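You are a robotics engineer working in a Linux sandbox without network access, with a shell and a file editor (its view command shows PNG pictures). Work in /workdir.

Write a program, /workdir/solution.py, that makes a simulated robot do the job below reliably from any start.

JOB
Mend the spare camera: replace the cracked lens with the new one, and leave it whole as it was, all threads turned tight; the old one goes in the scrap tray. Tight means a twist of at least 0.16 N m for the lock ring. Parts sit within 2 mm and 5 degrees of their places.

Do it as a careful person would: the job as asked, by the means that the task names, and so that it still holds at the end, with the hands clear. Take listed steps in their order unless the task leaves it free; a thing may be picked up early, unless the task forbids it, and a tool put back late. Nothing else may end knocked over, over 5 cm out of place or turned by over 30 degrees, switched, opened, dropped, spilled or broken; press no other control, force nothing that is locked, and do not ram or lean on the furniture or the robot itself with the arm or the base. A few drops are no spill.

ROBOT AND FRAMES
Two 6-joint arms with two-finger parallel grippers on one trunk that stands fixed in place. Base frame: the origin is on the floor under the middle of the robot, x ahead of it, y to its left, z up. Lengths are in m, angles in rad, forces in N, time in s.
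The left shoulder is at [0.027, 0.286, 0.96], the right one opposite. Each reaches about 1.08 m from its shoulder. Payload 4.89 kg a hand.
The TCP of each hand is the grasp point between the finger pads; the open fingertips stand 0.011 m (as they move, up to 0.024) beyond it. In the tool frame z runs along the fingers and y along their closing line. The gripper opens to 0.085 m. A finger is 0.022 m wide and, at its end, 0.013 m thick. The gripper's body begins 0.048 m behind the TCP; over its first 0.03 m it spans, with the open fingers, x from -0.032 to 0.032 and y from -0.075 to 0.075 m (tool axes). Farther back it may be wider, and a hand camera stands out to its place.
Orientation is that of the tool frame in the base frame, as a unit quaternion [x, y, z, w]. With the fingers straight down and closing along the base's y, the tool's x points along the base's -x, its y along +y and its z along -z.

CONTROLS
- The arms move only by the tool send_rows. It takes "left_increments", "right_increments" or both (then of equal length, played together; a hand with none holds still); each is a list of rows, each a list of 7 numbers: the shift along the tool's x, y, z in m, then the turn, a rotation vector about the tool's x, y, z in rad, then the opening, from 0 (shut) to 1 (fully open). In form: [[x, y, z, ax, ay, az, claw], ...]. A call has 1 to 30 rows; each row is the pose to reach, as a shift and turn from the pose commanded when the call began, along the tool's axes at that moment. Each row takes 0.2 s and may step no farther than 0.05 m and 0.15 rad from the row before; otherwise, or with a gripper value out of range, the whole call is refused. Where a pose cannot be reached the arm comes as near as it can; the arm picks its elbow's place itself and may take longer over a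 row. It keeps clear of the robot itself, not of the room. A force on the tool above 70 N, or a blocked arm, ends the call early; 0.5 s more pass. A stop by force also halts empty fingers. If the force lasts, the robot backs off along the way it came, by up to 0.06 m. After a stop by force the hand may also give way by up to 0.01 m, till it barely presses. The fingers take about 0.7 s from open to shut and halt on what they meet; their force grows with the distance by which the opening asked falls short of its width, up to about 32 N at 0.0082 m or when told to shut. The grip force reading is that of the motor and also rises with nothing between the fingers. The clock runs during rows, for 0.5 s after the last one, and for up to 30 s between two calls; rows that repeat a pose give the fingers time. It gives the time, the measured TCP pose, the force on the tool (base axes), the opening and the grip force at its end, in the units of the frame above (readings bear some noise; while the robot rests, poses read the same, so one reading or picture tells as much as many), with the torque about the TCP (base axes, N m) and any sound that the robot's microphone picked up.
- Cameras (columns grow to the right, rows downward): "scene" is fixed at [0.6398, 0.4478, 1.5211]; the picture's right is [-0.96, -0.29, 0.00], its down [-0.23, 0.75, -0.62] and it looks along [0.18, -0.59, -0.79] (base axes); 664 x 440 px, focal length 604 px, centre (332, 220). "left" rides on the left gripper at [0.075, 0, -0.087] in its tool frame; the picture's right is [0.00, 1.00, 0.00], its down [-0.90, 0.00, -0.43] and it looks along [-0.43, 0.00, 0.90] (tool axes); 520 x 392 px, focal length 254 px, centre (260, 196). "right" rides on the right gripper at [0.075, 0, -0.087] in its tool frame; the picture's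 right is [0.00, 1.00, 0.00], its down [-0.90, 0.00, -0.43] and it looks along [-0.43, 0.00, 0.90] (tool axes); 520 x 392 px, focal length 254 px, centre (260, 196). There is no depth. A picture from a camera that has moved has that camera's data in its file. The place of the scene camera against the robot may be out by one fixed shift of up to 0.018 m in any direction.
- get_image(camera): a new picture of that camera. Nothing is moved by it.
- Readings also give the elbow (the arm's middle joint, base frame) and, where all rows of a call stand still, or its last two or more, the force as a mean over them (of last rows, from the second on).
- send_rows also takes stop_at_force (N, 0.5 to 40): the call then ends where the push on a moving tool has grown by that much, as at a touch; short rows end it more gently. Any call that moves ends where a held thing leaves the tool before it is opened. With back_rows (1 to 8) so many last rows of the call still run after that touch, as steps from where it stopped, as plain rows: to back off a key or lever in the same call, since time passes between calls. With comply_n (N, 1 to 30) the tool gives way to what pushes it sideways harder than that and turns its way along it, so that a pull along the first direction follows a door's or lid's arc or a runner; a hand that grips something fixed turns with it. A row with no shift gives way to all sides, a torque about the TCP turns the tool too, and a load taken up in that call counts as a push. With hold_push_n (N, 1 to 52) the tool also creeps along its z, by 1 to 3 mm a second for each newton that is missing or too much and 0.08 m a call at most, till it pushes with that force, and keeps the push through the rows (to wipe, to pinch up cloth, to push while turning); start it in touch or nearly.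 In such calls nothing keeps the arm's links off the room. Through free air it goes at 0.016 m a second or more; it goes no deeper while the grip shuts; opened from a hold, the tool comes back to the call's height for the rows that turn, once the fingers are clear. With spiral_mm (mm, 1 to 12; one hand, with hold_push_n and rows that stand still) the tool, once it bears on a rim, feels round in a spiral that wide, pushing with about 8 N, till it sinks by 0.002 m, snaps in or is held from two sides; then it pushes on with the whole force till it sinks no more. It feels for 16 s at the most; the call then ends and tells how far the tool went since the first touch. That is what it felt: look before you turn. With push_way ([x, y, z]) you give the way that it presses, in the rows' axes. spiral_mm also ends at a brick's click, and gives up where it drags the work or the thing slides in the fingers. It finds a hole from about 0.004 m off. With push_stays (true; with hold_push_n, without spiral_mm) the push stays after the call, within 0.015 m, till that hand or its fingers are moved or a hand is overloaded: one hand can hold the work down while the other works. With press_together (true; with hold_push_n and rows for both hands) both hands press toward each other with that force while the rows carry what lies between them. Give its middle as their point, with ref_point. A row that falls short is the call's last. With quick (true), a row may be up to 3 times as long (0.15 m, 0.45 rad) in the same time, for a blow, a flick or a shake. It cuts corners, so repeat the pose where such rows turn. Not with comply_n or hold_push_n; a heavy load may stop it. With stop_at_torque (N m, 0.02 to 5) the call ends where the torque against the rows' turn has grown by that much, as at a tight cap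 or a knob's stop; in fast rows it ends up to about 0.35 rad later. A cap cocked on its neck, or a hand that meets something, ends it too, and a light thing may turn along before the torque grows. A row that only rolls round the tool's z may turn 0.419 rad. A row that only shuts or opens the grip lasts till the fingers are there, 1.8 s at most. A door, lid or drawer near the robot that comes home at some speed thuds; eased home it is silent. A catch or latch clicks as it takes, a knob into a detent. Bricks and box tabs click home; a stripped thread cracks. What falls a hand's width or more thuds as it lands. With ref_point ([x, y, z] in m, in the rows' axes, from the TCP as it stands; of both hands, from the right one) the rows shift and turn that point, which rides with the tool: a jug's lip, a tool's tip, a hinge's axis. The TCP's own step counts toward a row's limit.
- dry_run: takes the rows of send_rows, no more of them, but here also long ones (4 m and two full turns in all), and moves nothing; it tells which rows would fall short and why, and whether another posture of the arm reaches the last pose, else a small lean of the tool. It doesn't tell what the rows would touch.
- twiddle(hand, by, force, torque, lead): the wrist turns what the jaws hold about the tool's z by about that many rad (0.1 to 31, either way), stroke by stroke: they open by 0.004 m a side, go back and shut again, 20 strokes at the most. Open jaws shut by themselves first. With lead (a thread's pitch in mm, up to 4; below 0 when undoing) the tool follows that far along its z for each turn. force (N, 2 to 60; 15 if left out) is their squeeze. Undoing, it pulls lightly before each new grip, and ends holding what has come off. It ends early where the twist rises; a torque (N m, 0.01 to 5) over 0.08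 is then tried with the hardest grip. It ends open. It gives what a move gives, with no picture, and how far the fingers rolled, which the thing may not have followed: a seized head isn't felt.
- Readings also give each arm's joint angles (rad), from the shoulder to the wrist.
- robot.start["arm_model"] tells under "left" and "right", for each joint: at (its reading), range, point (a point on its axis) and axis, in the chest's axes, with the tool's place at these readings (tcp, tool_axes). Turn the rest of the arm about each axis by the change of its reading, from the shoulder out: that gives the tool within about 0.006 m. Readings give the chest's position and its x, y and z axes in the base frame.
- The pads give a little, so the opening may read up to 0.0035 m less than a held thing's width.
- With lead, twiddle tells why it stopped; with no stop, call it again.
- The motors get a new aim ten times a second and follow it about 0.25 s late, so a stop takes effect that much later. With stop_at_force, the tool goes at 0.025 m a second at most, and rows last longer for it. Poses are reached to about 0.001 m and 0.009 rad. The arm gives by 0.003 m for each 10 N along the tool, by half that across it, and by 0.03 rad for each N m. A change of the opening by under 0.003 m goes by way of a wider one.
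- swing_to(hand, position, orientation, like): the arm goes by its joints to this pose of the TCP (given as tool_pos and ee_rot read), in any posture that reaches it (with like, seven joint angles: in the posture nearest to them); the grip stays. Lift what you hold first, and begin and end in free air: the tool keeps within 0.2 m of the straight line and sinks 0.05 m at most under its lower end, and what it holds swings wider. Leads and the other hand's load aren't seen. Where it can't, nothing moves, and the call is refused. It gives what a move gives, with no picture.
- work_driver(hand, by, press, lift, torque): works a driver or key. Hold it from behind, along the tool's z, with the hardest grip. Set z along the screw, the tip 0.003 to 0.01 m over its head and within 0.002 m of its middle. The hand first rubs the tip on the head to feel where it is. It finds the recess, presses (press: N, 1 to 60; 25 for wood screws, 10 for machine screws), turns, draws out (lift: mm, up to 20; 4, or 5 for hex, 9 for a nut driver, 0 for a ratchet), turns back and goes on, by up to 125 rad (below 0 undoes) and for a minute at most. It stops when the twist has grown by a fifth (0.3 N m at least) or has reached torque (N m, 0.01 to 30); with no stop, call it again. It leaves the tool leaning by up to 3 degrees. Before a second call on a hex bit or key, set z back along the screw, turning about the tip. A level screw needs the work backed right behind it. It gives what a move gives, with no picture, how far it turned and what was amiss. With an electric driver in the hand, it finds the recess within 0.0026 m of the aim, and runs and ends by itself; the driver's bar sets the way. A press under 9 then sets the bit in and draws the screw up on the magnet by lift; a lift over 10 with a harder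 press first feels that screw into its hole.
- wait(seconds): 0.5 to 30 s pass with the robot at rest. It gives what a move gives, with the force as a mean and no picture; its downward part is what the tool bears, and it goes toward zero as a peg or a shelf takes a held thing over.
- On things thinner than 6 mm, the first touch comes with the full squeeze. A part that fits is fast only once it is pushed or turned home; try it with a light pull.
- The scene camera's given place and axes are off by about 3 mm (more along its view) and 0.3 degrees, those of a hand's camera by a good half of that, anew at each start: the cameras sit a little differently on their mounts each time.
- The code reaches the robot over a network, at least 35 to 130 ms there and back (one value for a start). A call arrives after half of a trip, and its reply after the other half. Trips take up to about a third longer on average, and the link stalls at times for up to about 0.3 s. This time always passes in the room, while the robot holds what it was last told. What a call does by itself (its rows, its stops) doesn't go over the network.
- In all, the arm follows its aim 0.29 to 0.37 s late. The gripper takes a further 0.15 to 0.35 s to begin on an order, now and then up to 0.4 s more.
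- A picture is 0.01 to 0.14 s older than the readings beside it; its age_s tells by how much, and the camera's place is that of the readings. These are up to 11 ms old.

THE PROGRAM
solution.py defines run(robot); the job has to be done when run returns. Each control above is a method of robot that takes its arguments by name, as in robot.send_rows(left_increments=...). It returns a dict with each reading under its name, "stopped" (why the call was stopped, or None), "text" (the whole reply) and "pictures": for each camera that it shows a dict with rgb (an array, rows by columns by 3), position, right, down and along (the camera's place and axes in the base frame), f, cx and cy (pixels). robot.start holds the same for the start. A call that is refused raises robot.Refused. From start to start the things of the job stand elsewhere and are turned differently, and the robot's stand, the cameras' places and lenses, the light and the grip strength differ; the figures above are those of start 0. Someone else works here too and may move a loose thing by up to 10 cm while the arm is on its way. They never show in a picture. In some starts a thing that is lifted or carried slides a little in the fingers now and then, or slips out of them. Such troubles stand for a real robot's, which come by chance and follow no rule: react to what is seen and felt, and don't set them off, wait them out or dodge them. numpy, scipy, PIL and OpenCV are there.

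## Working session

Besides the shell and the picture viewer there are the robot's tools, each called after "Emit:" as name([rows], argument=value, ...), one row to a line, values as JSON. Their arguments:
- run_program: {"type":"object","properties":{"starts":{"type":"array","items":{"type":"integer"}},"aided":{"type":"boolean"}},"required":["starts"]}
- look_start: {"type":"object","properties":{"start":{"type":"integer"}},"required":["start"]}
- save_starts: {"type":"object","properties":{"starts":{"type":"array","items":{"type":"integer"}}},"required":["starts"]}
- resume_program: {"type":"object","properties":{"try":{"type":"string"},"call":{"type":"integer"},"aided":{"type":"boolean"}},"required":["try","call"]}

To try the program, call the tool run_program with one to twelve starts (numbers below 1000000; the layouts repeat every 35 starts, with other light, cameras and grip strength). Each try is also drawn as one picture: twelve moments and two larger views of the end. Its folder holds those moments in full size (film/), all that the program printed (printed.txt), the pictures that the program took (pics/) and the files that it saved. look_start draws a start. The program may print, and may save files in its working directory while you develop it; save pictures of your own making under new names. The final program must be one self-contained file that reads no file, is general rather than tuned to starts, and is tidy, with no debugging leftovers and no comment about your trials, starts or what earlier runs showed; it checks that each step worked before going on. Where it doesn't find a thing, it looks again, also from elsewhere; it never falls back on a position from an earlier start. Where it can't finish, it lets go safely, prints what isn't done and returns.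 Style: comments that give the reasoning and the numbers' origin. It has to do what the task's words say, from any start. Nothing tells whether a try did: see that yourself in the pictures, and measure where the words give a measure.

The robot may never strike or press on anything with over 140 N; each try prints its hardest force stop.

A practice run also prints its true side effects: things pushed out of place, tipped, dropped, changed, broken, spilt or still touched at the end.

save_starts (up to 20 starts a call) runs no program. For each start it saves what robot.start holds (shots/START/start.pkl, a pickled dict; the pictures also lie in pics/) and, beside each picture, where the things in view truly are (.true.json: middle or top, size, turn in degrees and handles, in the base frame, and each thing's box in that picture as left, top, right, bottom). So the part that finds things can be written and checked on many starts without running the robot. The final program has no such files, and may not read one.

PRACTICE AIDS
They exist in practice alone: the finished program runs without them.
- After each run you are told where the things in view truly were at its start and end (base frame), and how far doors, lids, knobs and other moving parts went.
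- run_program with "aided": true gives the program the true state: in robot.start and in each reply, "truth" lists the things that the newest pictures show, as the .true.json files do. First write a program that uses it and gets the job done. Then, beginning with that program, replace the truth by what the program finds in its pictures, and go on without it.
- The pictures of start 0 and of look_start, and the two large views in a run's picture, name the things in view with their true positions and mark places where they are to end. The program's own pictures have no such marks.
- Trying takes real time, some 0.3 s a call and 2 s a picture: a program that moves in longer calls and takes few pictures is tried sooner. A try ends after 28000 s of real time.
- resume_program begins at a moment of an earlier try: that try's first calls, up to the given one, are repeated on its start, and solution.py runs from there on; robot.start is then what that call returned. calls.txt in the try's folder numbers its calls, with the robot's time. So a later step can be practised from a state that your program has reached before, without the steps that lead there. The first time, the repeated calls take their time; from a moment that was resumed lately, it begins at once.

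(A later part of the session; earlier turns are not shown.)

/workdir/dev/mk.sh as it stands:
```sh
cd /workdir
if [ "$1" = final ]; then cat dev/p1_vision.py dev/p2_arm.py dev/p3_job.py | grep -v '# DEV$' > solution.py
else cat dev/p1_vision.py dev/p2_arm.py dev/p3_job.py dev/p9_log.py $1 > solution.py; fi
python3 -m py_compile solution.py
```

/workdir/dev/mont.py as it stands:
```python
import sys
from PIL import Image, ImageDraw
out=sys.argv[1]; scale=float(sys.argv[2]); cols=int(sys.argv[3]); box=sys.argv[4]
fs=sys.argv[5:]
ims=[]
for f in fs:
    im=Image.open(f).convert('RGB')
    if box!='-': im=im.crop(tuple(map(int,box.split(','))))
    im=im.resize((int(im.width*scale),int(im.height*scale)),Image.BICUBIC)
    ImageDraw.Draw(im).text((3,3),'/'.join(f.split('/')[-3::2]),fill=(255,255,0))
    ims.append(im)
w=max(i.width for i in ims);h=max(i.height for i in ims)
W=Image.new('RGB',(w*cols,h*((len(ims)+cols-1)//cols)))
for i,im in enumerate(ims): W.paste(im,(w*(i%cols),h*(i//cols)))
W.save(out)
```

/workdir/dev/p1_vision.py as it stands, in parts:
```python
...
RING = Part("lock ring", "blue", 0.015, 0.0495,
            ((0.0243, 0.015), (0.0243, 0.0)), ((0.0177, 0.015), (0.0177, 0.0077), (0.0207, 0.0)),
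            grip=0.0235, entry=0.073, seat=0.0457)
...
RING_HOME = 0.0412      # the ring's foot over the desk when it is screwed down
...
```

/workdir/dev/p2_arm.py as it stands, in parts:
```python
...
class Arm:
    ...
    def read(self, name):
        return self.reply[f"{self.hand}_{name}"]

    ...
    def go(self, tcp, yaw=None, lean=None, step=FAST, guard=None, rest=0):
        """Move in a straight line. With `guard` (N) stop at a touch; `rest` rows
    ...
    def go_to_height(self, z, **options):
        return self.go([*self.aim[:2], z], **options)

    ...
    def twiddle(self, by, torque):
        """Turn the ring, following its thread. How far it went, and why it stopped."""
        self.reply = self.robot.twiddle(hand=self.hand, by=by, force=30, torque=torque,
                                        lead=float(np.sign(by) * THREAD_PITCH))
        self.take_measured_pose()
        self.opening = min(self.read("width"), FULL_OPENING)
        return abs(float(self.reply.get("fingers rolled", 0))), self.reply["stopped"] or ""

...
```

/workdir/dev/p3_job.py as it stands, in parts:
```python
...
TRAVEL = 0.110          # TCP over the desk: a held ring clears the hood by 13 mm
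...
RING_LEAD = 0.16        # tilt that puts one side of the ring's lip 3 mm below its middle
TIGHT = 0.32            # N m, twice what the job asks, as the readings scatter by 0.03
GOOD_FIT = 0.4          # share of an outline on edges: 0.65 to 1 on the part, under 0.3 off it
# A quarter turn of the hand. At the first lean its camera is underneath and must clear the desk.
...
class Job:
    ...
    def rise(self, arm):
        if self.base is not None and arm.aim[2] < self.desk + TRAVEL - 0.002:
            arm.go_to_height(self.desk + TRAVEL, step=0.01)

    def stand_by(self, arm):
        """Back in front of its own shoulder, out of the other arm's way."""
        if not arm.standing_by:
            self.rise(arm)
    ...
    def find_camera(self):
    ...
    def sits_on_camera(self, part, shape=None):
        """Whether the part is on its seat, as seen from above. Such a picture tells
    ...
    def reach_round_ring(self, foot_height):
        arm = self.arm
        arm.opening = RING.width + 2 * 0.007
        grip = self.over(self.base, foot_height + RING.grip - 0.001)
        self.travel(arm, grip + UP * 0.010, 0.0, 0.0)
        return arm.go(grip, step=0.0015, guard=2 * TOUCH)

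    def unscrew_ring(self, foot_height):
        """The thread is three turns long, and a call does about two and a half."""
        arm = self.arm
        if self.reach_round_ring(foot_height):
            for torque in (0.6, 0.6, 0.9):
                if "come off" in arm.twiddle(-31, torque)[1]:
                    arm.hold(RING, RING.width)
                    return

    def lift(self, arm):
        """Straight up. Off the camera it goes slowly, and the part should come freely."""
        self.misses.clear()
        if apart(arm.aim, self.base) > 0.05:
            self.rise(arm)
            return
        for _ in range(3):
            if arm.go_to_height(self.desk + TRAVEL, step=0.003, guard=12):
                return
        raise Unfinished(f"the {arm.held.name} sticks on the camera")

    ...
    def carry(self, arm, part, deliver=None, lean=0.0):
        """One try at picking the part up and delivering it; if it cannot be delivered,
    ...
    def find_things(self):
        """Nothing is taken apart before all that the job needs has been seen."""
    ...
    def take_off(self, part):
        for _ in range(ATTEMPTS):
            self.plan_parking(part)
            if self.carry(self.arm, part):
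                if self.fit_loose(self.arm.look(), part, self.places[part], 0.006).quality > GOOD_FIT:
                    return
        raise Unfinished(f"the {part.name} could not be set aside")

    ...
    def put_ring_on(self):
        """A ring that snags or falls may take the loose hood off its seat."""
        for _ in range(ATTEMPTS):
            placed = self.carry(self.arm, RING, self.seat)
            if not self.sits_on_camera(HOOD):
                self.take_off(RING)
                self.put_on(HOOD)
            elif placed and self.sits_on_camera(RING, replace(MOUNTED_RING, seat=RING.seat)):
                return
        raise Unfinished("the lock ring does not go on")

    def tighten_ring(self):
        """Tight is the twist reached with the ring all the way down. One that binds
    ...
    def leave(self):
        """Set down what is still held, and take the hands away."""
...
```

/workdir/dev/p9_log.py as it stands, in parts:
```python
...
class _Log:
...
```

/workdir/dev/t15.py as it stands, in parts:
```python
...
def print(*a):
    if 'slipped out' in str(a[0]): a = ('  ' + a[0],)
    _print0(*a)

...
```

```bash
cd /workdir && L=runs/025_start58/log.txt; n=$(grep -n "DROP lock ring" $L | cut -d: -f1); sed -n "$((n-18)),$((n+60))p" $L | cut -c1-230
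```

```text
  lip 0 1.7
#175 se r t396 877.5,-140.1,837.1 F1,-1,2 w48.7 push3.0 
  lip 1 1.7
#176 se r t399 879.4,-140.3,836.9 F-1,-1,2 w48.7 push3.0 
  lip 2 1.9
#177 se r t401 881.1,-140.3,835.7 F-3,0,1 w48.7 push3.0 
  lip 3 3.1
#178 se r t403 883.3,-139.9,834.6 F-7,-0,4 w48.7 push3.0 
  lip 4 4.4
#179 se r t406 884.9,-139.7,833.2 F-4,0,1 w48.7 push3.0 
  lip 5 5.9
#180 se r t407 884.9,-139.7,833.0 F-4,-1,2 w48.7  
#181 se r t409 880.5,-140.2,832.8 F0,0,-1 w48.7  
#182 se r t412 879.7,-140.2,824.5 F-0,2,0 w48.7  
#183 se r t413 879.7,-140.1,824.5 F0,-0,0 w85.2  
#184 se r t415 880.3,-140.2,859.0 F0,-1,-1 w85.2  
#185 se r t417 880.4,-140.2,859.1 F-1,0,-0 w0.2  
#186 wa r t420 880.4,-140.2,859.1 F-0,0,0 w0.2 seconds3 
DROP lock ring from [-0.0, -0.0, 75.0] to ([-0.0, 0.0, 53.0], 0)
  The lock ring slipped out of the fingers.
#187 wa r t424 880.4,-140.2,859.1 F0,0,0 w0.2 seconds3 
#188 se r t425 880.4,-140.2,859.1 F-0,0,0 w0.2  
#189 pic r N[0.88,-0.14,0.797] t0 y117.0 H[0.88,-0.14,0.809] t0 y-84.0 R[0.88,-0.14,0.803] t0 y-78.0
  on camera lens hood [ 0.9  0.  -1.1] 0.014 0.42
#190 se r t427 905.4,-135.6,909.8 F-0,0,0 w85.2  
#191 pic r 
#192 se r t429 1054.5,-190.7,889.9 F1,-0,0 w85.2  right hand out of reach, approached as far as the arm can: row 5 (row 5: joint 3 at its end (1 is at the shoulder); short by 0.026 m and 0.07 rad)
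#193 pic r 
  poses lock ring []
  poses lock ring [([0.8797, -0.1403, 0.7968], 0.77), ([0.8796, -0.1403, 0.7967], 0.77), ([0.8796, -0.1402, 0.7969], 0.78)]
#194 se r t431 881.1,-139.0,860.9 F0,-1,0 w63.9  
#195 se r t433 880.7,-139.0,830.3 F-1,-0,-1 w63.9 sf6.0 
#196 se r t435 880.6,-139.2,819.8 F-1,-0,1 w63.9 sf6.0 
#197 tw r t449 880.8,-140.1,820.2 F-1,0,0 w72.6 by-31 torque0.6 fingers rolled: -0.105 | strokes: 2 | stopped: the twist at the wrist rose to the torque asked for
#198 tw r t464 880.9,-139.9,820.5 F0,0,-0 w73.9 by-31 torque0.6 fingers rolled: -0.122 | strokes: 2 | stopped: the twist at the wrist rose to the torque asked for
#199 tw r t480 880.6,-139.6,820.6 F0,0,-0 w73.9 by-31 torque0.9 fingers rolled: -0.175 | strokes: 2 | stopped: the twist at the wrist rose to the torque asked for
#200 se r t481 880.9,-139.4,860.7 F0,0,-1 w73.9  
#201 se r t484 879.9,-140.5,859.7 F0,-0,-0 w73.9  
#202 pic r 
  on camera lens hood [ 0.2 -0.1 -0.3] 0.02 0.73
#203 se r t486 902.7,-135.2,957.7 F0,0,-0 w84.7  
#204 pic r 
  poses lock ring [([0.879, -0.1399, 0.7973], 0.8), ([0.879, -0.1399, 0.7974], 0.8), ([0.879, -0.1399, 0.7976], 0.8)]
#205 se r t487 879.7,-139.9,859.5 F0,-1,-0 w63.9  
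#206 se r t489 879.9,-140.0,829.6 F-0,0,0 w63.9 sf6.0 
#207 se r t491 879.8,-140.0,819.7 F-0,1,0 w63.9 sf6.0 
#208 tw r t506 879.8,-140.2,819.9 F0,-0,1 w72.7 by-31 torque0.6 fingers rolled: -0.105 | strokes: 2 | stopped: the twist at the wrist rose to the torque asked for
#209 tw r t521 879.8,-140.3,820.2 F-1,-0,0 w74.0 by-31 torque0.6 fingers rolled: -0.122 | strokes: 2 | stopped: the twist at the wrist rose to the torque asked for
#210 tw r t536 879.6,-140.7,820.1 F-0,0,1 w74.0 by-31 torque0.9 fingers rolled: -0.122 | strokes: 2 | stopped: the twist at the wrist rose to the torque asked for
#211 se r t537 880.0,-140.6,860.3 F0,-0,-0 w74.0  
#212 se r t540 879.8,-139.7,860.3 F0,0,-0 w74.0  
#213 pic r 
  on camera lens hood [ 0.1  0.3 -0.8] 0.029 0.72
#214 se r t541 903.4,-134.4,957.2 F-0,-0,-1 w84.8  
#215 pic r 
  poses lock ring [([0.8795, -0.1398, 0.7974], 0.81), ([0.8795, -0.1398, 0.7975], 0.81), ([0.8795, -0.1397, 0.7978], 0.81)]
#216 se r t543 879.9,-140.5,860.0 F0,-1,-1 w63.9  
#217 se r t545 879.9,-140.4,830.0 F1,0,0 w63.9 sf6.0 
#218 se r t547 879.6,-139.4,820.3 F0,-0,1 w63.9 sf6.0 
#219 tw r t562 879.9,-140.3,820.3 F-0,0,1 w73.7 by-31 torque0.6 fingers rolled: -0.314 | strokes: 2 | stopped: the twist at the wrist rose to the torque asked for
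#220 tw r t576 879.8,-140.4,820.3 F-1,0,-0 w72.8 by-31 torque0.6 fingers rolled: -0.192 | strokes: 2 | stopped: the twist at the wrist rose to the torque asked for
#221 tw r t592 879.7,-140.7,820.4 F-1,-1,-0 w73.9 by-31 torque0.9 fingers rolled: -0.175 | strokes: 2 | stopped: the twist at the wrist rose to the torque asked for
#222 se r t593 879.6,-140.5,860.8 F1,-1,1 w73.9  
#223 se r t596 879.8,-139.6,859.9 F0,-1,-1 w73.9  
#224 pic r 
  on camera lens hood [ 0.3  0.2 -0.8] 0.007 0.77
#225 se r t598 902.9,-134.3,957.7 F-0,-0,0 w84.9  
#226 pic r 
  poses lock ring [([0.8794, -0.1399, 0.7978], 0.81), ([0.8793, -0.1399, 0.7978], 0.81), ([0.8793, -0.1399, 0.7981], 0.81)]
#227 se r t599 880.3,-139.8,860.5 F-0,0,0 w63.9  
#228 se r t601 879.9,-139.6,830.6 F0,0,1 w63.9 sf6.0 
#229 se r t603 879.8,-139.6,821.1 F0,-0,-0 w63.9 sf6.0 
#230 tw r t618 880.0,-140.2,820.5 F0,-0,0 w74.2 by-31 torque0.6 fingers rolled: -0.087 | strokes: 2 | stopped: the twist at the wrist rose to the torque asked for
#231 tw r t633 880.1,-140.1,820.4 F0,0,-0 w74.2 by-31 torque0.6 fingers rolled: -0.122 | strokes: 2 | stopped: the twist at the wrist rose to the torque asked for
#232 tw r t648 879.9,-140.3,820.5 F0,-0,-0 w74.2 by-31 torque0.9 fingers rolled: -0.122 | strokes: 2 | stopped: the twist at the wrist rose to the torque asked for
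#233 se r t649 880.0,-140.3,859.5 F0,0,-1 w74.2  
#234 se r t652 880.0,-140.3,859.6 F0,-0,0 w74.2  
#235 pic r 
  on camera lens hood [ 0.1  0.  -0.6] 0.013 0.73
```

```bash
cd /workdir && L=runs/025_start68/log.txt; grep -v " se r\| pic r $" $L | cut -c1-260; ls runs/025_start68/pics/*right.png | tail -8
```

```text
#1 se l t3 477.0,359.4,1060.2 F-0,0,0 w85.2  
#3 pic r N[0.775,-0.166,0.764] t0 y-45.0 H[0.83,-0.04,0.809] t0 y-90.0 R[0.83,-0.04,0.799] t0 y-90.0 C[0.83,-0.04,0.797] t0 y-90.0 T[0.86,0.13,0.761] t0 y-90.0
  camera at [ 0.83   -0.0401  0.7501], right arm, fit 0.79, mount [-1.6  1.8 -0.8  4.4 -2.3  1.5]
  poses new lens [([0.7748, -0.1658, 0.7501], 0.97)]
Done: find the camera, the tray and the new lens
#37 tw r t122 830.0,-40.1,818.2 F0,-0,0 w74.0 by-31 torque0.6 fingers rolled: -15.533 | strokes: 6
#38 tw r t156 830.6,-40.3,824.8 F0,0,-0 w50.0 by-31 torque0.6 fingers rolled: -6.283 | strokes: 3 | stopped: it has come off its thread and is still held
#45 wa r t170 838.4,-65.5,860.1 F-0,0,0 w0.2 seconds3 
DROP lock ring from [9.0, -25.0, 110.0] to ([10.0, -236.0, 7.0], 180)
  The lock ring slipped out of the fingers.
#46 wa r t173 838.4,-65.5,860.1 F-1,1,0 w0.2 seconds3 
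#48 pic r H[0.831,-0.041,0.809] t0 y-90.0 R[0.84,-0.276,0.757] t180 y180.0
  poses lock ring [([0.8383, -0.2762, 0.7501], 0.58)]
  poses lock ring [([0.8387, -0.2758, 0.7501], 0.6)]
  poses lock ring [([0.8383, -0.276, 0.7501], 0.56)]
  poses lock ring [([0.8383, -0.276, 0.7501], 0.6)]
#102 pic r R[0.745,-0.256,0.757] t180 y-180.0
  resting lock ring [ 0.74496853 -0.25507403  0.75007985] None
  resting lock ring [ 0.74496853 -0.25507403  0.75007985] None
#118 wa r t293 743.8,-233.6,859.8 F1,-0,-0 w0.0 seconds3 
DROP lock ring from [-85.0, -194.0, 35.0] to ([-86.0, -211.0, 25.0], 90)
  The lock ring slipped out of the fingers.
#119 wa r t297 743.8,-233.6,859.8 F0,0,0 w0.0 seconds3 
#121 pic r R[0.744,-0.251,0.775] t90 y-180.0
  poses lock ring [([0.7397, -0.2415, 0.7501], 0.0)]
  poses lock ring [([0.739, -0.2631, 0.7501], 0.12)]
  poses lock ring []
  poses lock ring []
#143 pic s 
  poses lock ring [([0.7367, -0.2645, 0.7501], 0.13)]
  fallen lock ring [[0.747, -0.2541, 0.7501]]
#173 pic r R[0.855,-0.231,0.775] t90 y-180.0
  resting lock ring [ 0.85396853 -0.23057403  0.75007985] [6.123234e-17 1.000000e+00 0.000000e+00]
#187 pic r R[0.856,-0.232,0.775] t90 y0.0
  resting lock ring [ 0.85596853 -0.23057403  0.75007985] [6.123234e-17 1.000000e+00 0.000000e+00]
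#197 wa r t435 855.1,-216.1,860.3 F-0,0,-1 w0.0 seconds3 
DROP lock ring from [26.0, -177.0, 110.0] to ([2.0, -177.0, 7.0], 180)
  The lock ring slipped out of the fingers.
#198 wa r t439 855.1,-216.1,860.3 F-0,0,1 w0.0 seconds3 
#200 pic r R[0.832,-0.217,0.757] t180 y9.0
Stopped: there is no free place on the desk for the lock ring. Not done: take off the lock ring; take off the hood; take out the cracked lens; put in the new lens; put the hood back; put the lock ring back; tighten the lock ring; see that the cracked lens is i
runs/025_start68/pics/182_right.png
runs/025_start68/pics/184_right.png
runs/025_start68/pics/187_right.png
runs/025_start68/pics/200_right.png
runs/025_start68/pics/215_right.png
runs/025_start68/pics/228_right.png
runs/025_start68/pics/231_right.png
runs/025_start68/pics/233_right.png
```

```bash
cd /workdir && L=runs/025_start68/log.txt; tail -32 $L | cut -c1-330; R=runs/025_start68/pics; python3 dev/mont.py dev/m.png 1 3 - $R/228_right.png $R/231_right.png $R/233_right.png
```

```text
#178 se r t390 854.8,-229.5,860.4 F-0,0,-0 w49.1  
#179 se r t395 854.5,-232.3,859.8 F0,-0,1 w49.1  
#180 se r t397 854.6,-232.4,858.9 F0,0,-0 w49.1  
#181 se r t400 854.3,-231.9,796.1 F1,-0,1 w49.1 sf6.0 
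#182 se r t402 855.3,-232.9,789.0 F1,-0,1 w49.1 sf3.0 row 6: TOUCH
#183 se r t404 855.3,-232.9,788.9 F-0,0,0 w59.5  
#184 se r t406 855.2,-231.2,859.8 F1,-0,-0 w59.5  
#185 se r t410 854.2,-171.5,860.6 F-1,-0,1 w85.2  
#186 se r t412 855.4,-157.5,860.6 F0,0,-0 w85.2  
#187 pic r R[0.856,-0.232,0.775] t90 y0.0
  resting lock ring [ 0.85596853 -0.23057403  0.75007985] [6.123234e-17 1.000000e+00 0.000000e+00]
#188 se r t414 854.4,-250.0,860.7 F1,-0,-0 w70.4  
#189 se r t416 856.7,-249.3,824.0 F0,-0,1 w70.4 sf6.0 
#190 se r t419 857.2,-248.4,789.5 F-0,-0,0 w70.4 sf3.0 
#191 se r t422 857.1,-248.3,789.5 F1,-0,-0 w49.2  
#192 se r t424 857.6,-249.4,859.4 F0,-0,0 w49.2  
#193 se r t427 855.1,-216.0,860.2 F0,-0,-1 w49.2  
#194 se r t429 855.1,-216.1,860.3 F0,0,0 w85.3  heard: thud
#195 se r t430 855.1,-216.1,860.3 F0,0,1 w85.3  
#196 se r t432 855.1,-216.1,860.3 F-0,1,-0 w0.0  
#197 wa r t435 855.1,-216.1,860.3 F-0,0,-1 w0.0 seconds3 
DROP lock ring from [26.0, -177.0, 110.0] to ([2.0, -177.0, 7.0], 180)
  The lock ring slipped out of the fingers.
#198 wa r t439 855.1,-216.1,860.3 F-0,0,1 w0.0 seconds3 
#199 se r t441 852.2,-197.2,871.9 F0,1,1 w85.2  right hand out of reach, approached as far as the arm can: row 2 (row 2: joint 3 at its end (1 is at the shoulder); short by 0.009 m and 0.07 rad)
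#200 pic r R[0.832,-0.217,0.757] t180 y9.0
#201 se r t442 849.7,-196.8,872.9 F0,1,0 w85.2  right hand out of reach, approached as far as the arm can: row 1 (row 1: joint 3 at its end (1 is at the shoulder); short by 0.01 m and 0.105 rad)
#202 pic r 
Stopped: there is no free place on the desk for the lock ring. Not done: take off the lock ring; take off the hood; take out the cracked lens; put in the new lens; put the hood back; put the lock ring back; tighten the lock ring; see that the cracked lens is in the tray
#203 se r t443 848.8,-195.4,872.0 F-1,0,0 w63.9  right hand out of reach, approached as far as the arm can: row 1 (row 1: joint 3 at its end (1 is at the shoulder); short by 0.012 m and 0.105 rad)
#204 se r t446 843.6,-186.2,868.4 F-1,1,1 w63.9 sf6.0 right hand out of reach, approached as far as the arm can: row 9 (row 9: joint 3 at its end (1 is at the shoulder); short by 0.003 m and 0.0 rad)
#205 se r t449 479.4,-357.2,1060.8 F0,1,-0 w63.9  
```

View /workdir/dev/m.png

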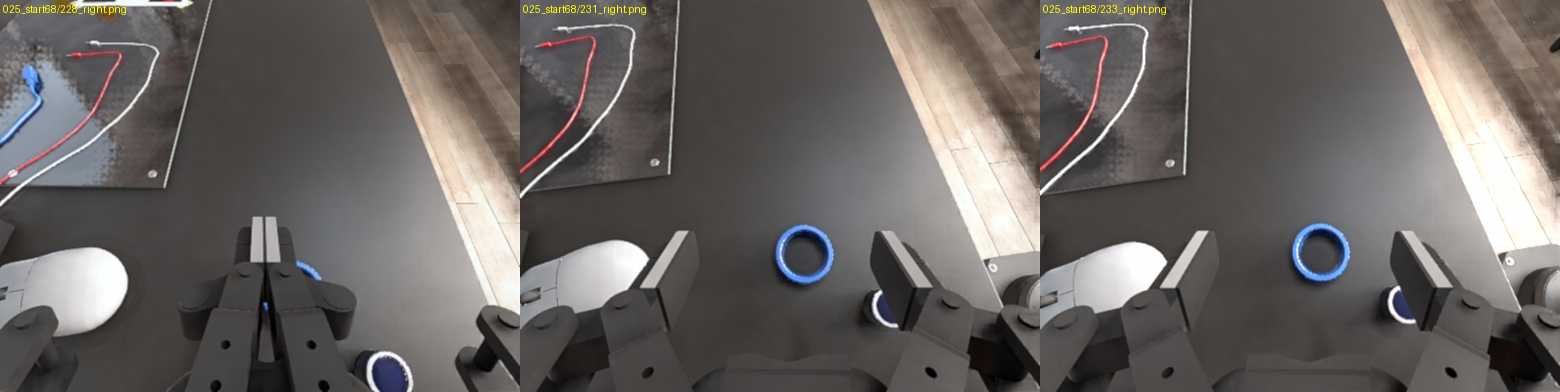

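```bash
cd /workdir && L=runs/025_start69/log.txt; grep "camera at" $L; tail -42 $L | cut -c1-130 | grep -v "pic r $"; R=runs/025_start69/pics; ls $R/*scene.png; python3 dev/mont.py dev/m.png 1 2 - $(ls $R/*scene.png | tail -1) $(ls $R/*right.png | tail -3)
```

```text
  camera at [0.7804 0.01   0.75  ], right arm, fit 0.85, mount [ 1.4  2.8  0.2  3.1 -3.7  1.9]
#55 se r t185 702.7,-51.2,957.2 F-0,-0,-1 w85.0  
#57 se r t188 1069.4,-244.2,896.2 F1,-0,-0 w85.0  
  poses lock ring []
#59 se r t190 886.4,-142.6,958.6 F-0,0,0 w85.0  
#61 se r t193 711.1,161.8,959.3 F1,-0,-0 w85.0  
#63 se r t195 612.5,333.4,918.9 F0,2,0 w85.0  right hand out of reach, approached as far as the arm can: row 7 (row 7: the arm wou
  poses lock ring []
#65 se r t196 612.8,333.2,919.2 F0,-0,-0 w85.0  right hand out of reach, approached as far as the arm can: row 1 (row 1: the arm w
  poses lock ring []
#67 se r t199 852.2,54.5,962.8 F0,-0,-0 w85.0  
#69 se r t203 480.7,-359.5,1063.9 F-0,-0,-0 w85.0  
#70 pic s 
#71 se r t207 805.8,10.2,963.0 F1,-1,0 w85.0  
#73 se r t208 704.1,-51.0,960.6 F0,0,-1 w85.0  
#75 se r t211 888.6,-141.1,961.6 F-1,-0,-1 w85.0  
#77 se r t213 712.1,164.1,959.3 F-0,-1,-1 w85.0  
#79 se r t215 849.5,54.6,959.5 F0,-1,0 w85.0  
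  fallen lock ring []
Stopped: the lock ring was not found. Not done: take off the lock ring; take off the hood; take out the cracked lens; put in the n
#81 se r t217 781.0,11.4,862.2 F0,0,-0 w63.7  
#82 se r t219 780.0,10.7,825.2 F0,-0,-0 w63.7 sf6.0 
#83 se r t221 780.9,9.3,815.3 F-0,0,0 w63.7 sf6.0 
#84 tw r t228 781.0,10.3,817.1 F0,0,0 w59.1 by-1.0 torque0.16 fingers rolled: -0.995 | strokes: 1
HOLD 0.16 (0.995, '') [-0.03, -0.01, 0.02]
#85 tw r t235 781.2,10.0,817.1 F0,0,-0 w59.1 by-1.0 torque0.22 fingers rolled: -0.995 | strokes: 1
HOLD 0.22 (0.995, '') [0.04, -0.01, 0.01]
#86 tw r t256 780.6,10.2,817.1 F-1,1,1 w59.1 by6 torque0.32 fingers rolled: 6.004 | strokes: 3
AGAIN (6.004, '') [0.04, 0.01, 0.01]
#87 se r t258 779.7,9.2,860.1 F1,0,-0 w59.1  
#88 se r t261 481.0,-359.0,1060.6 F-1,-0,0 w59.1  
runs/025_start69/pics/000_scene.png
runs/025_start69/pics/057_scene.png
runs/025_start69/pics/086_scene.png
```

View /workdir/dev/m.png

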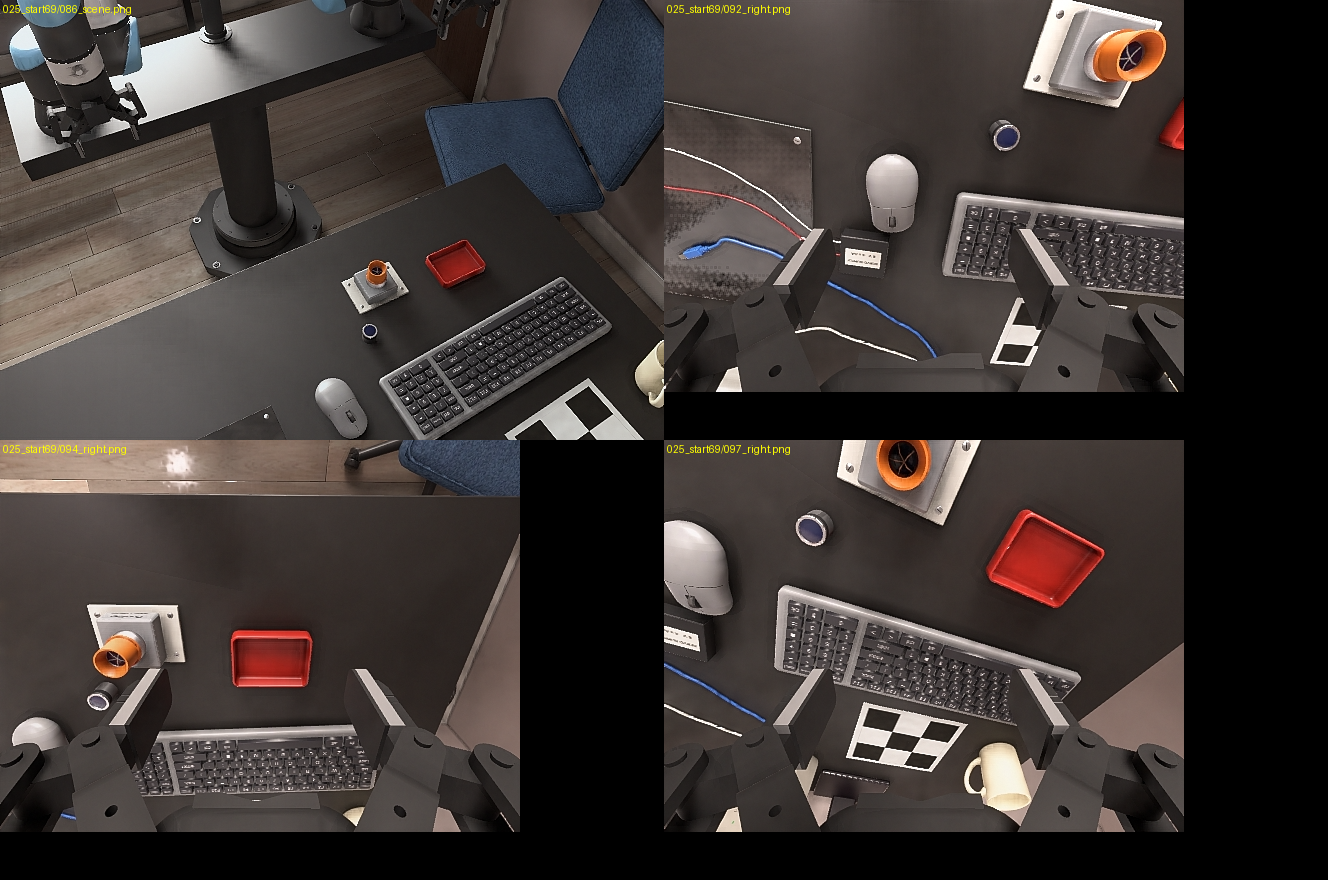

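```bash
cd /workdir && python3 - <<'E'
p='dev/p3_job.py'; s=open(p).read()
def rep(a,b,n=1):
    global s
    assert s.count(a)==n,(a,s.count(a))
    s=s.replace(a,b)
rep('''            arm.go_to_height(self.desk + TRAVEL, step=0.01)

''','''            arm.go_to_height(self.desk + TRAVEL, step=0.01)
        if arm.lean < -0.1:     # leaning back, a turn would swing the wrist out of reach
            arm.go(arm.aim, lean=0.0)

''')
rep('''            placed = self.carry(self.arm, RING, self.seat)
''','''            self.carry(self.arm, RING, self.seat)
''')
rep("elif placed and self.sits_on_camera(RING","elif self.sits_on_camera(RING")
rep('''        if self.reach_round_ring(foot_height):
            for torque''','''        if self.reach_round_ring(foot_height):
            if foot_height > RING.seat - 0.001:
                # Just caught on the thread's start, it only comes free after a turn inward.
                arm.twiddle(3.0, TIGHT)
            for torque''')
open(p,'w').write(s)
E
cat > dev/t16.py <<'E'

def run(robot):
    robot = _Log(robot)
    job = Job(robot); job.find_things(); arm = job.arm
    job.reach_round_ring(RING_HOME)
    for tq in (0.12, 0.16, 0.2, 0.25, 0.3, 0.4, 0.5):
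        r = arm.twiddle(-0.8, tq); print('INITIAL', tq, r)
        if not r[1]: break
    job.take_off(RING)
    job.put_ring_on()
    try:
        job.take_off(RING); print('took off the seated ring')
        job.put_ring_on()
    except Unfinished as e: print('FAIL', e)
    job.tighten_ring()
    job.reach_round_ring(RING_HOME)
    for tq in (0.32, 0.4, 0.5, 0.6, 0.8, 1.0):
        r = arm.twiddle(3, tq); print('TIGHTEN', tq, r, [l for l in arm.reply['text'].split('\n') if 'heard' in l])
    for tq in (0.3, 0.4, 0.5, 0.6, 0.8, 1.0, 1.3):
        r = arm.twiddle(-0.8, tq); print('UNDO', tq, r)
        if not r[1]: break
    job.leave()
E
bash dev/mk.sh dev/t16.py
```

```text
(no output)
```

Emit:
run_program(starts=[66,67,58], aided=true)

```text
start 66: the program ran to its end; ended at 586 s after 146 calls; force stops 0; side effects: none; picture: runs/026_start66/film.png
truly, at the start (base frame, m): new lens middle [0.925, -0.277, 0.764], turned -91.0 degrees; lens hood middle [0.88, -0.14, 0.809], turned -90.0 degrees; lock ring middle [0.88, -0.14, 0.799], turned -90.0 degrees; cracked lens middle [0.88, -0.14, 0.797], turned -90.0 degrees; scrap tray top [0.91, 0.03, 0.754], turned -90.0 degrees
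truly, at the end (base frame, m): new lens middle [0.925, -0.277, 0.764], turned -91.0 degrees; lens hood middle [0.88, -0.14, 0.809], turned -88.0 degrees; lock ring middle [0.88, -0.14, 0.799], turned 93.0 degrees; cracked lens middle [0.88, -0.14, 0.797], turned -89.0 degrees; scrap tray top [0.91, 0.03, 0.754], turned -90.0 degrees
INITIAL 0.12 (0.0, 'the twist at the wrist rose to the torque asked for')
INITIAL 0.16 (0.0, 'the twist at the wrist rose to the torque asked for')
INITIAL 0.2 (0.0, 'the twist at the wrist rose to the torque asked for')
INITIAL 0.25 (0.0, 'the twist at the wrist rose to the torque asked for')
INITIAL 0.3 (0.803, '')
took off the seated ring
TIGHTEN 0.32 (0.0, 'the twist at the wrist rose to the torque asked for') []
TIGHTEN 0.4 (0.087, 'the twist at the wrist rose to the torque asked for') []
TIGHTEN 0.5 (0.105, 'the twist at the wrist rose to the torque asked for') []
TIGHTEN 0.6 (0.209, 'the twist at the wrist rose to the torque asked for') []
TIGHTEN 0.8 (0.122, 'the twist at the wrist rose to the torque asked for') []
TIGHTEN 1.0 (0.122, 'the twist at the wrist rose to the torque asked for') []
UNDO 0.3 (0.803, '')

start 67: the program ran to its end; ended at 605 s after 147 calls; force stops 0; side effects: none; picture: runs/026_start67/film.png
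truly, at the start (base frame, m): new lens middle [0.915, -0.255, 0.764], turned 73.0 degrees; lens hood middle [0.83, -0.09, 0.809], turned -90.0 degrees; lock ring middle [0.83, -0.09, 0.799], turned -90.0 degrees; cracked lens middle [0.83, -0.09, 0.797], turned -90.0 degrees; scrap tray top [0.86, 0.08, 0.754], turned -90.0 degrees
truly, at the end (base frame, m): new lens middle [0.915, -0.255, 0.764], turned 73.0 degrees; lens hood middle [0.83, -0.09, 0.809], turned -85.0 degrees; lock ring middle [0.83, -0.09, 0.799], turned 84.0 degrees; cracked lens middle [0.83, -0.09, 0.797], turned -86.0 degrees; scrap tray top [0.86, 0.08, 0.754], turned -90.0 degrees
INITIAL 0.12 (0.0, 'the twist at the wrist rose to the torque asked for')
INITIAL 0.16 (0.0, 'the twist at the wrist rose to the torque asked for')
INITIAL 0.2 (0.0, 'the twist at the wrist rose to the torque asked for')
INITIAL 0.25 (0.0, 'the twist at the wrist rose to the torque asked for')
INITIAL 0.3 (0.803, '')
took off the seated ring
TIGHTEN 0.32 (0.087, 'the twist at the wrist rose to the torque asked for') []
TIGHTEN 0.4 (0.209, 'the twist at the wrist rose to the torque asked for') []
TIGHTEN 0.5 (0.087, 'the twist at the wrist rose to the torque asked for') []
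TIGHTEN 0.6 (0.087, 'the twist at the wrist rose to the torque asked for') []
TIGHTEN 0.8 (0.454, 'the twist at the wrist rose to the torque asked for') []
TIGHTEN 1.0 (3.002, '') []
UNDO 0.3 (0.803, '')

start 58: the program ran to its end; ended at 600 s after 151 calls; force stops 0; side effects: none; picture: runs/026_start58/film.png
truly, at the start (base frame, m): new lens middle [0.959, -0.222, 0.764], turned 37.0 degrees; lens hood middle [0.88, -0.14, 0.809], turned -90.0 degrees; lock ring middle [0.88, -0.14, 0.799], turned -90.0 degrees; cracked lens middle [0.88, -0.14, 0.797], turned -90.0 degrees; scrap tray top [0.91, 0.03, 0.754], turned -90.0 degrees
truly, at the end (base frame, m): new lens middle [0.959, -0.222, 0.764], turned 37.0 degrees; lens hood middle [0.88, -0.14, 0.809], turned -93.0 degrees; lock ring middle [0.88, -0.14, 0.799], turned 73.0 degrees; cracked lens middle [0.88, -0.14, 0.797], turned -91.0 degrees; scrap tray top [0.91, 0.03, 0.754], turned -90.0 degrees
INITIAL 0.12 (0.0, 'the twist at the wrist rose to the torque asked for')
INITIAL 0.16 (0.0, 'the twist at the wrist rose to the torque asked for')
INITIAL 0.2 (0.0, 'the twist at the wrist rose to the torque asked for')
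INITIAL 0.25 (0.803, '')
took off the seated ring
TIGHTEN 0.32 (0.0, 'the twist at the wrist rose to the torque asked for') []
TIGHTEN 0.4 (0.0, 'the twist at the wrist rose to the torque asked for') []
TIGHTEN 0.5 (0.087, 'the twist at the wrist rose to the torque asked for') []
TIGHTEN 0.6 (0.192, 'the twist at the wrist rose to the torque asked for') []
TIGHTEN 0.8 (0.122, 'the twist at the wrist rose to the torque asked for') []
TIGHTEN 1.0 (0.454, 'the twist at the wrist rose to the torque asked for') []
UNDO 0.3 (0.803, '')
```

```bash
cd /workdir && cat > dev/t16.py <<'E'

def run(robot):
    robot = _Log(robot)
    job = Job(robot); job.find_camera(); arm = job.arm
    job.reach_round_ring(RING_HOME)
    def loose():
        for tq in (0.14, 0.17, 0.2, 0.23, 0.26, 0.29, 0.32, 0.36, 0.45):
            if not arm.twiddle(-2.5, tq)[1]: return tq
    out = ['initial %s' % loose()]
    for tq in (0.32, 0.45, 0.32, 0.45):
        r = arm.twiddle(31, tq)
        out.append('%s (%.2f) -> %s' % (tq, r[0], loose()))
    print('; '.join(out))
    job.leave()
E
bash dev/mk.sh dev/t16.py
```

```text
(no output)
```

Emit:
run_program(starts=[66,67,58,63,70,65], aided=true)

```text
start 66: the program ran to its end; ended at 480 s after 47 calls; force stops 0; side effects: none; picture: runs/027_start66/film.png
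truly, at the start (base frame, m): new lens middle [0.925, -0.277, 0.764], turned -91.0 degrees; lens hood middle [0.88, -0.14, 0.809], turned -90.0 degrees; lock ring middle [0.88, -0.14, 0.799], turned -90.0 degrees; cracked lens middle [0.88, -0.14, 0.797], turned -90.0 degrees; scrap tray top [0.91, 0.03, 0.754], turned -90.0 degrees
truly, at the end (base frame, m): new lens middle [0.925, -0.277, 0.764], turned -91.0 degrees; lens hood middle [0.88, -0.14, 0.809], turned -90.0 degrees; lock ring middle [0.88, -0.14, 0.799], turned 63.0 degrees; cracked lens middle [0.88, -0.14, 0.797], turned -90.0 degrees; scrap tray top [0.91, 0.03, 0.754], turned -90.0 degrees
initial 0.26; 0.32 (2.81) -> 0.26; 0.45 (2.39) -> 0.26; 0.32 (2.72) -> 0.26; 0.45 (2.67) -> 0.26

start 67: the program ran to its end; ended at 466 s after 48 calls; force stops 0; side effects: none; picture: runs/027_start67/film.png
truly, at the start (base frame, m): new lens middle [0.915, -0.255, 0.764], turned 73.0 degrees; lens hood middle [0.83, -0.09, 0.809], turned -90.0 degrees; lock ring middle [0.83, -0.09, 0.799], turned -90.0 degrees; cracked lens middle [0.83, -0.09, 0.797], turned -90.0 degrees; scrap tray top [0.86, 0.08, 0.754], turned -90.0 degrees
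truly, at the end (base frame, m): new lens middle [0.915, -0.255, 0.764], turned 73.0 degrees; lens hood middle [0.83, -0.09, 0.809], turned -90.0 degrees; lock ring middle [0.83, -0.09, 0.799], turned 62.0 degrees; cracked lens middle [0.83, -0.09, 0.797], turned -90.0 degrees; scrap tray top [0.86, 0.08, 0.754], turned -90.0 degrees
initial 0.26; 0.32 (2.72) -> 0.26; 0.45 (2.63) -> 0.26; 0.32 (2.71) -> 0.26; 0.45 (2.76) -> 0.26

start 58: the program ran to its end; ended at 472 s after 48 calls; force stops 0; side effects: none; picture: runs/027_start58/film.png
truly, at the start (base frame, m): new lens middle [0.959, -0.222, 0.764], turned 37.0 degrees; lens hood middle [0.88, -0.14, 0.809], turned -90.0 degrees; lock ring middle [0.88, -0.14, 0.799], turned -90.0 degrees; cracked lens middle [0.88, -0.14, 0.797], turned -90.0 degrees; scrap tray top [0.91, 0.03, 0.754], turned -90.0 degrees
truly, at the end (base frame, m): new lens middle [0.959, -0.222, 0.764], turned 37.0 degrees; lens hood middle [0.88, -0.14, 0.809], turned -90.0 degrees; lock ring middle [0.88, -0.14, 0.799], turned 62.0 degrees; cracked lens middle [0.88, -0.14, 0.797], turned -90.0 degrees; scrap tray top [0.91, 0.03, 0.754], turned -90.0 degrees
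initial 0.26; 0.32 (2.90) -> 0.26; 0.45 (2.65) -> 0.26; 0.32 (2.81) -> 0.26; 0.45 (2.76) -> 0.26

start 63: the program ran to its end; ended at 455 s after 47 calls; force stops 0; side effects: none; picture: runs/027_start63/film.png
truly, at the start (base frame, m): new lens middle [0.833, -0.173, 0.764], turned 149.0 degrees; lens hood middle [0.78, 0.01, 0.809], turned -90.0 degrees; lock ring middle [0.78, 0.01, 0.799], turned -90.0 degrees; cracked lens middle [0.78, 0.01, 0.797], turned -90.0 degrees; scrap tray top [0.81, 0.18, 0.754], turned -90.0 degrees; scrap tray middle [0.81, 0.18, 0.761], turned -90.0 degrees
truly, at the end (base frame, m): new lens middle [0.833, -0.173, 0.764], turned 149.0 degrees; lens hood middle [0.78, 0.01, 0.809], turned -90.0 degrees; lock ring middle [0.78, 0.01, 0.799], turned 63.0 degrees; cracked lens middle [0.78, 0.01, 0.797], turned -90.0 degrees; scrap tray top [0.81, 0.18, 0.754], turned -90.0 degrees
initial 0.26; 0.32 (2.69) -> 0.26; 0.45 (2.41) -> 0.26; 0.32 (2.65) -> 0.23; 0.45 (2.77) -> 0.26

start 70: the program ran to its end; ended at 441 s after 46 calls; force stops 0; side effects: none; picture: runs/027_start70/film.png
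truly, at the start (base frame, m): new lens middle [0.852, -0.151, 0.764], turned 141.0 degrees; lens hood middle [0.88, -0.04, 0.809], turned -90.0 degrees; lock ring middle [0.88, -0.04, 0.799], turned -90.0 degrees; cracked lens middle [0.88, -0.04, 0.797], turned -90.0 degrees; scrap tray top [0.91, 0.13, 0.754], turned -90.0 degrees
truly, at the end (base frame, m): new lens middle [0.852, -0.151, 0.764], turned 141.0 degrees; lens hood middle [0.88, -0.04, 0.809], turned -90.0 degrees; lock ring middle [0.88, -0.04, 0.799], turned 64.0 degrees; cracked lens middle [0.88, -0.04, 0.797], turned -90.0 degrees; scrap tray top [0.91, 0.13, 0.754], turned -90.0 degrees
initial 0.26; 0.32 (2.79) -> 0.26; 0.45 (2.72) -> 0.26; 0.32 (2.77) -> 0.23; 0.45 (2.85) -> 0.23

start 65: the program ran to its end; ended at 497 s after 46 calls; force stops 0; side effects: none; picture: runs/027_start65/film.png
truly, at the start (base frame, m): new lens middle [0.808, -0.08, 0.764], turned 176.0 degrees; lens hood middle [0.88, 0.06, 0.809], turned -90.0 degrees; lock ring middle [0.88, 0.06, 0.799], turned -90.0 degrees; cracked lens middle [0.88, 0.06, 0.797], turned -90.0 degrees; scrap tray top [0.91, 0.23, 0.754], turned -90.0 degrees
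truly, at the end (base frame, m): new lens middle [0.808, -0.08, 0.764], turned 176.0 degrees; lens hood middle [0.88, 0.06, 0.809], turned 52.0 degrees; lock ring middle [0.88, 0.06, 0.799], turned 50.0 degrees; cracked lens middle [0.88, 0.06, 0.797], turned -90.0 degrees; scrap tray top [0.91, 0.23, 0.754], turned -90.0 degrees
initial 0.23; 0.32 (2.39) -> 0.26; 0.45 (2.72) -> 0.26; 0.32 (2.76) -> 0.26; 0.45 (2.71) -> 0.26
```

```bash
cd /workdir && python3 - <<'E'
p='dev/p3_job.py'; s=open(p).read()
def rep(a,b,n=1):
    global s
    assert s.count(a)==n,(a,s.count(a))
    s=s.replace(a,b)
rep('''TIGHT = 0.32            # N m, twice what the job asks, as the readings scatter by 0.03
''','''TIGHT = 0.4             # N m: far enough over the job's 0.16 for readings that scatter by 0.03
''')
rep('''            for torque in (0.6, 0.6, 0.9):
                if "come off" in arm.twiddle(-31, torque)[1]:''','''            for _ in range(3):
                if "come off" in arm.twiddle(-31, 1.5 * TIGHT)[1]:''')
open(p,'w').write(s)
E
for f in runs/01[4-9]_start*/log.txt runs/02[0-2]_start*/log.txt; do if grep -q "slipped out" $f; then echo "== $f"; grep -B3 -A6 "slipped out" $f | cut -c1-200; fi; done; ls -d runs/01[4-9]_start* runs/02[0-2]_start* | wc -l
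```

```text
== runs/021_start46/log.txt
#50 pic r H[0.693,0.023,0.845] t0 y-90.0 rel[-0.9,0.5,-15.7]
  held lens hood [-0.7 -0.1 -1.2] [ 0.007 -0.006  1.   ] 0.85
#51 se r t187 695.6,22.7,801.9 F-0,-2,0 w0.0 sf3.0 row 14: TOUCH
The lens hood slipped out of the fingers.
#52 wa r t190 695.5,22.6,802.0 F-0,0,0 w0.0 seconds2 
#53 se r t192 695.7,21.3,859.3 F-1,-1,0 w0.0  
#54 se r t193 804.2,-92.8,957.6 F0,1,1 w85.2  
#55 pic r H[0.692,0.022,0.764] t0 y-100.0
#56 se r t195 693.5,-141.4,959.5 F0,0,0 w85.2  
#57 pic r 
== runs/022_start48/log.txt
#50 pic r H[0.85,-0.161,0.845] t0 y-89.0 rel[-0.4,0.5,-15.5]
  held lens hood [-0.2 -0.  -1.2] [0.022 0.002 1.   ] 0.85
#51 se r t181 850.6,-162.0,826.9 F0,0,-0 w0.0 sf3.0 row 9: the held thing left the tool; the commanded pose is now the measured one
The lens hood slipped out of the fingers.
#52 wa r t184 850.5,-162.0,826.8 F1,-0,-1 w0.0 seconds2 
#53 se r t185 850.5,-161.9,860.1 F0,-1,-0 w0.0  
#54 se r t187 805.0,-40.2,958.8 F-0,0,1 w85.4  
#55 pic r H[0.853,-0.151,0.764] t0 y-63.0
#56 se r t189 697.0,-95.4,958.4 F1,1,-0 w85.4  
#57 pic r 
== runs/022_start51/log.txt
  held new lens [ 0.8  0.1 -7. ] [-0.023  0.002  1.   ] 0.86
#82 se r t241 729.7,-89.9,859.1 F1,0,-1 w27.5 sf12 
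#83 se r t244 720.3,-223.5,858.4 F-1,0,1 w0.0  row 8: the held thing left the tool; the commanded pose is now the measured one
The new lens slipped out of the fingers.
#84 wa r t246 720.3,-223.4,858.3 F-1,1,0 w0.0 seconds2 
#85 se r t248 730.2,-90.3,859.6 F-0,0,-0 w0.0  
#86 pic r N[0.726,-0.242,0.764] t180 y151.0
  on camera new lens [-0.1  0.  -4.9] 0.034 0.18
#87 se r t252 729.7,-89.7,859.3 F0,0,-1 w0.0  
#88 pic r 
== runs/022_start53/log.txt
#61 se r t202 830.7,-140.0,821.0 F-0,-0,-2 w27.4  
#62 se r t205 830.1,-140.1,859.5 F0,-0,1 w27.4 sf12 
#63 se r t208 857.0,7.3,861.2 F0,1,0 w0.0  row 10: the held thing left the tool; the commanded pose is now the measured one
The cracked lens slipped out of the fingers.
#64 wa r t210 857.9,5.7,860.1 F-1,0,1 w0.0 seconds2 
#65 se r t212 870.3,33.0,910.6 F1,0,1 w85.2  
#66 pic r C[0.846,-0.049,0.764] t0 y-97.0
#67 se r t213 865.1,9.1,910.8 F-0,0,-0 w85.2  
#68 pic r 
#69 se r t215 871.4,-44.4,909.9 F0,-0,0 w85.2  
69
```

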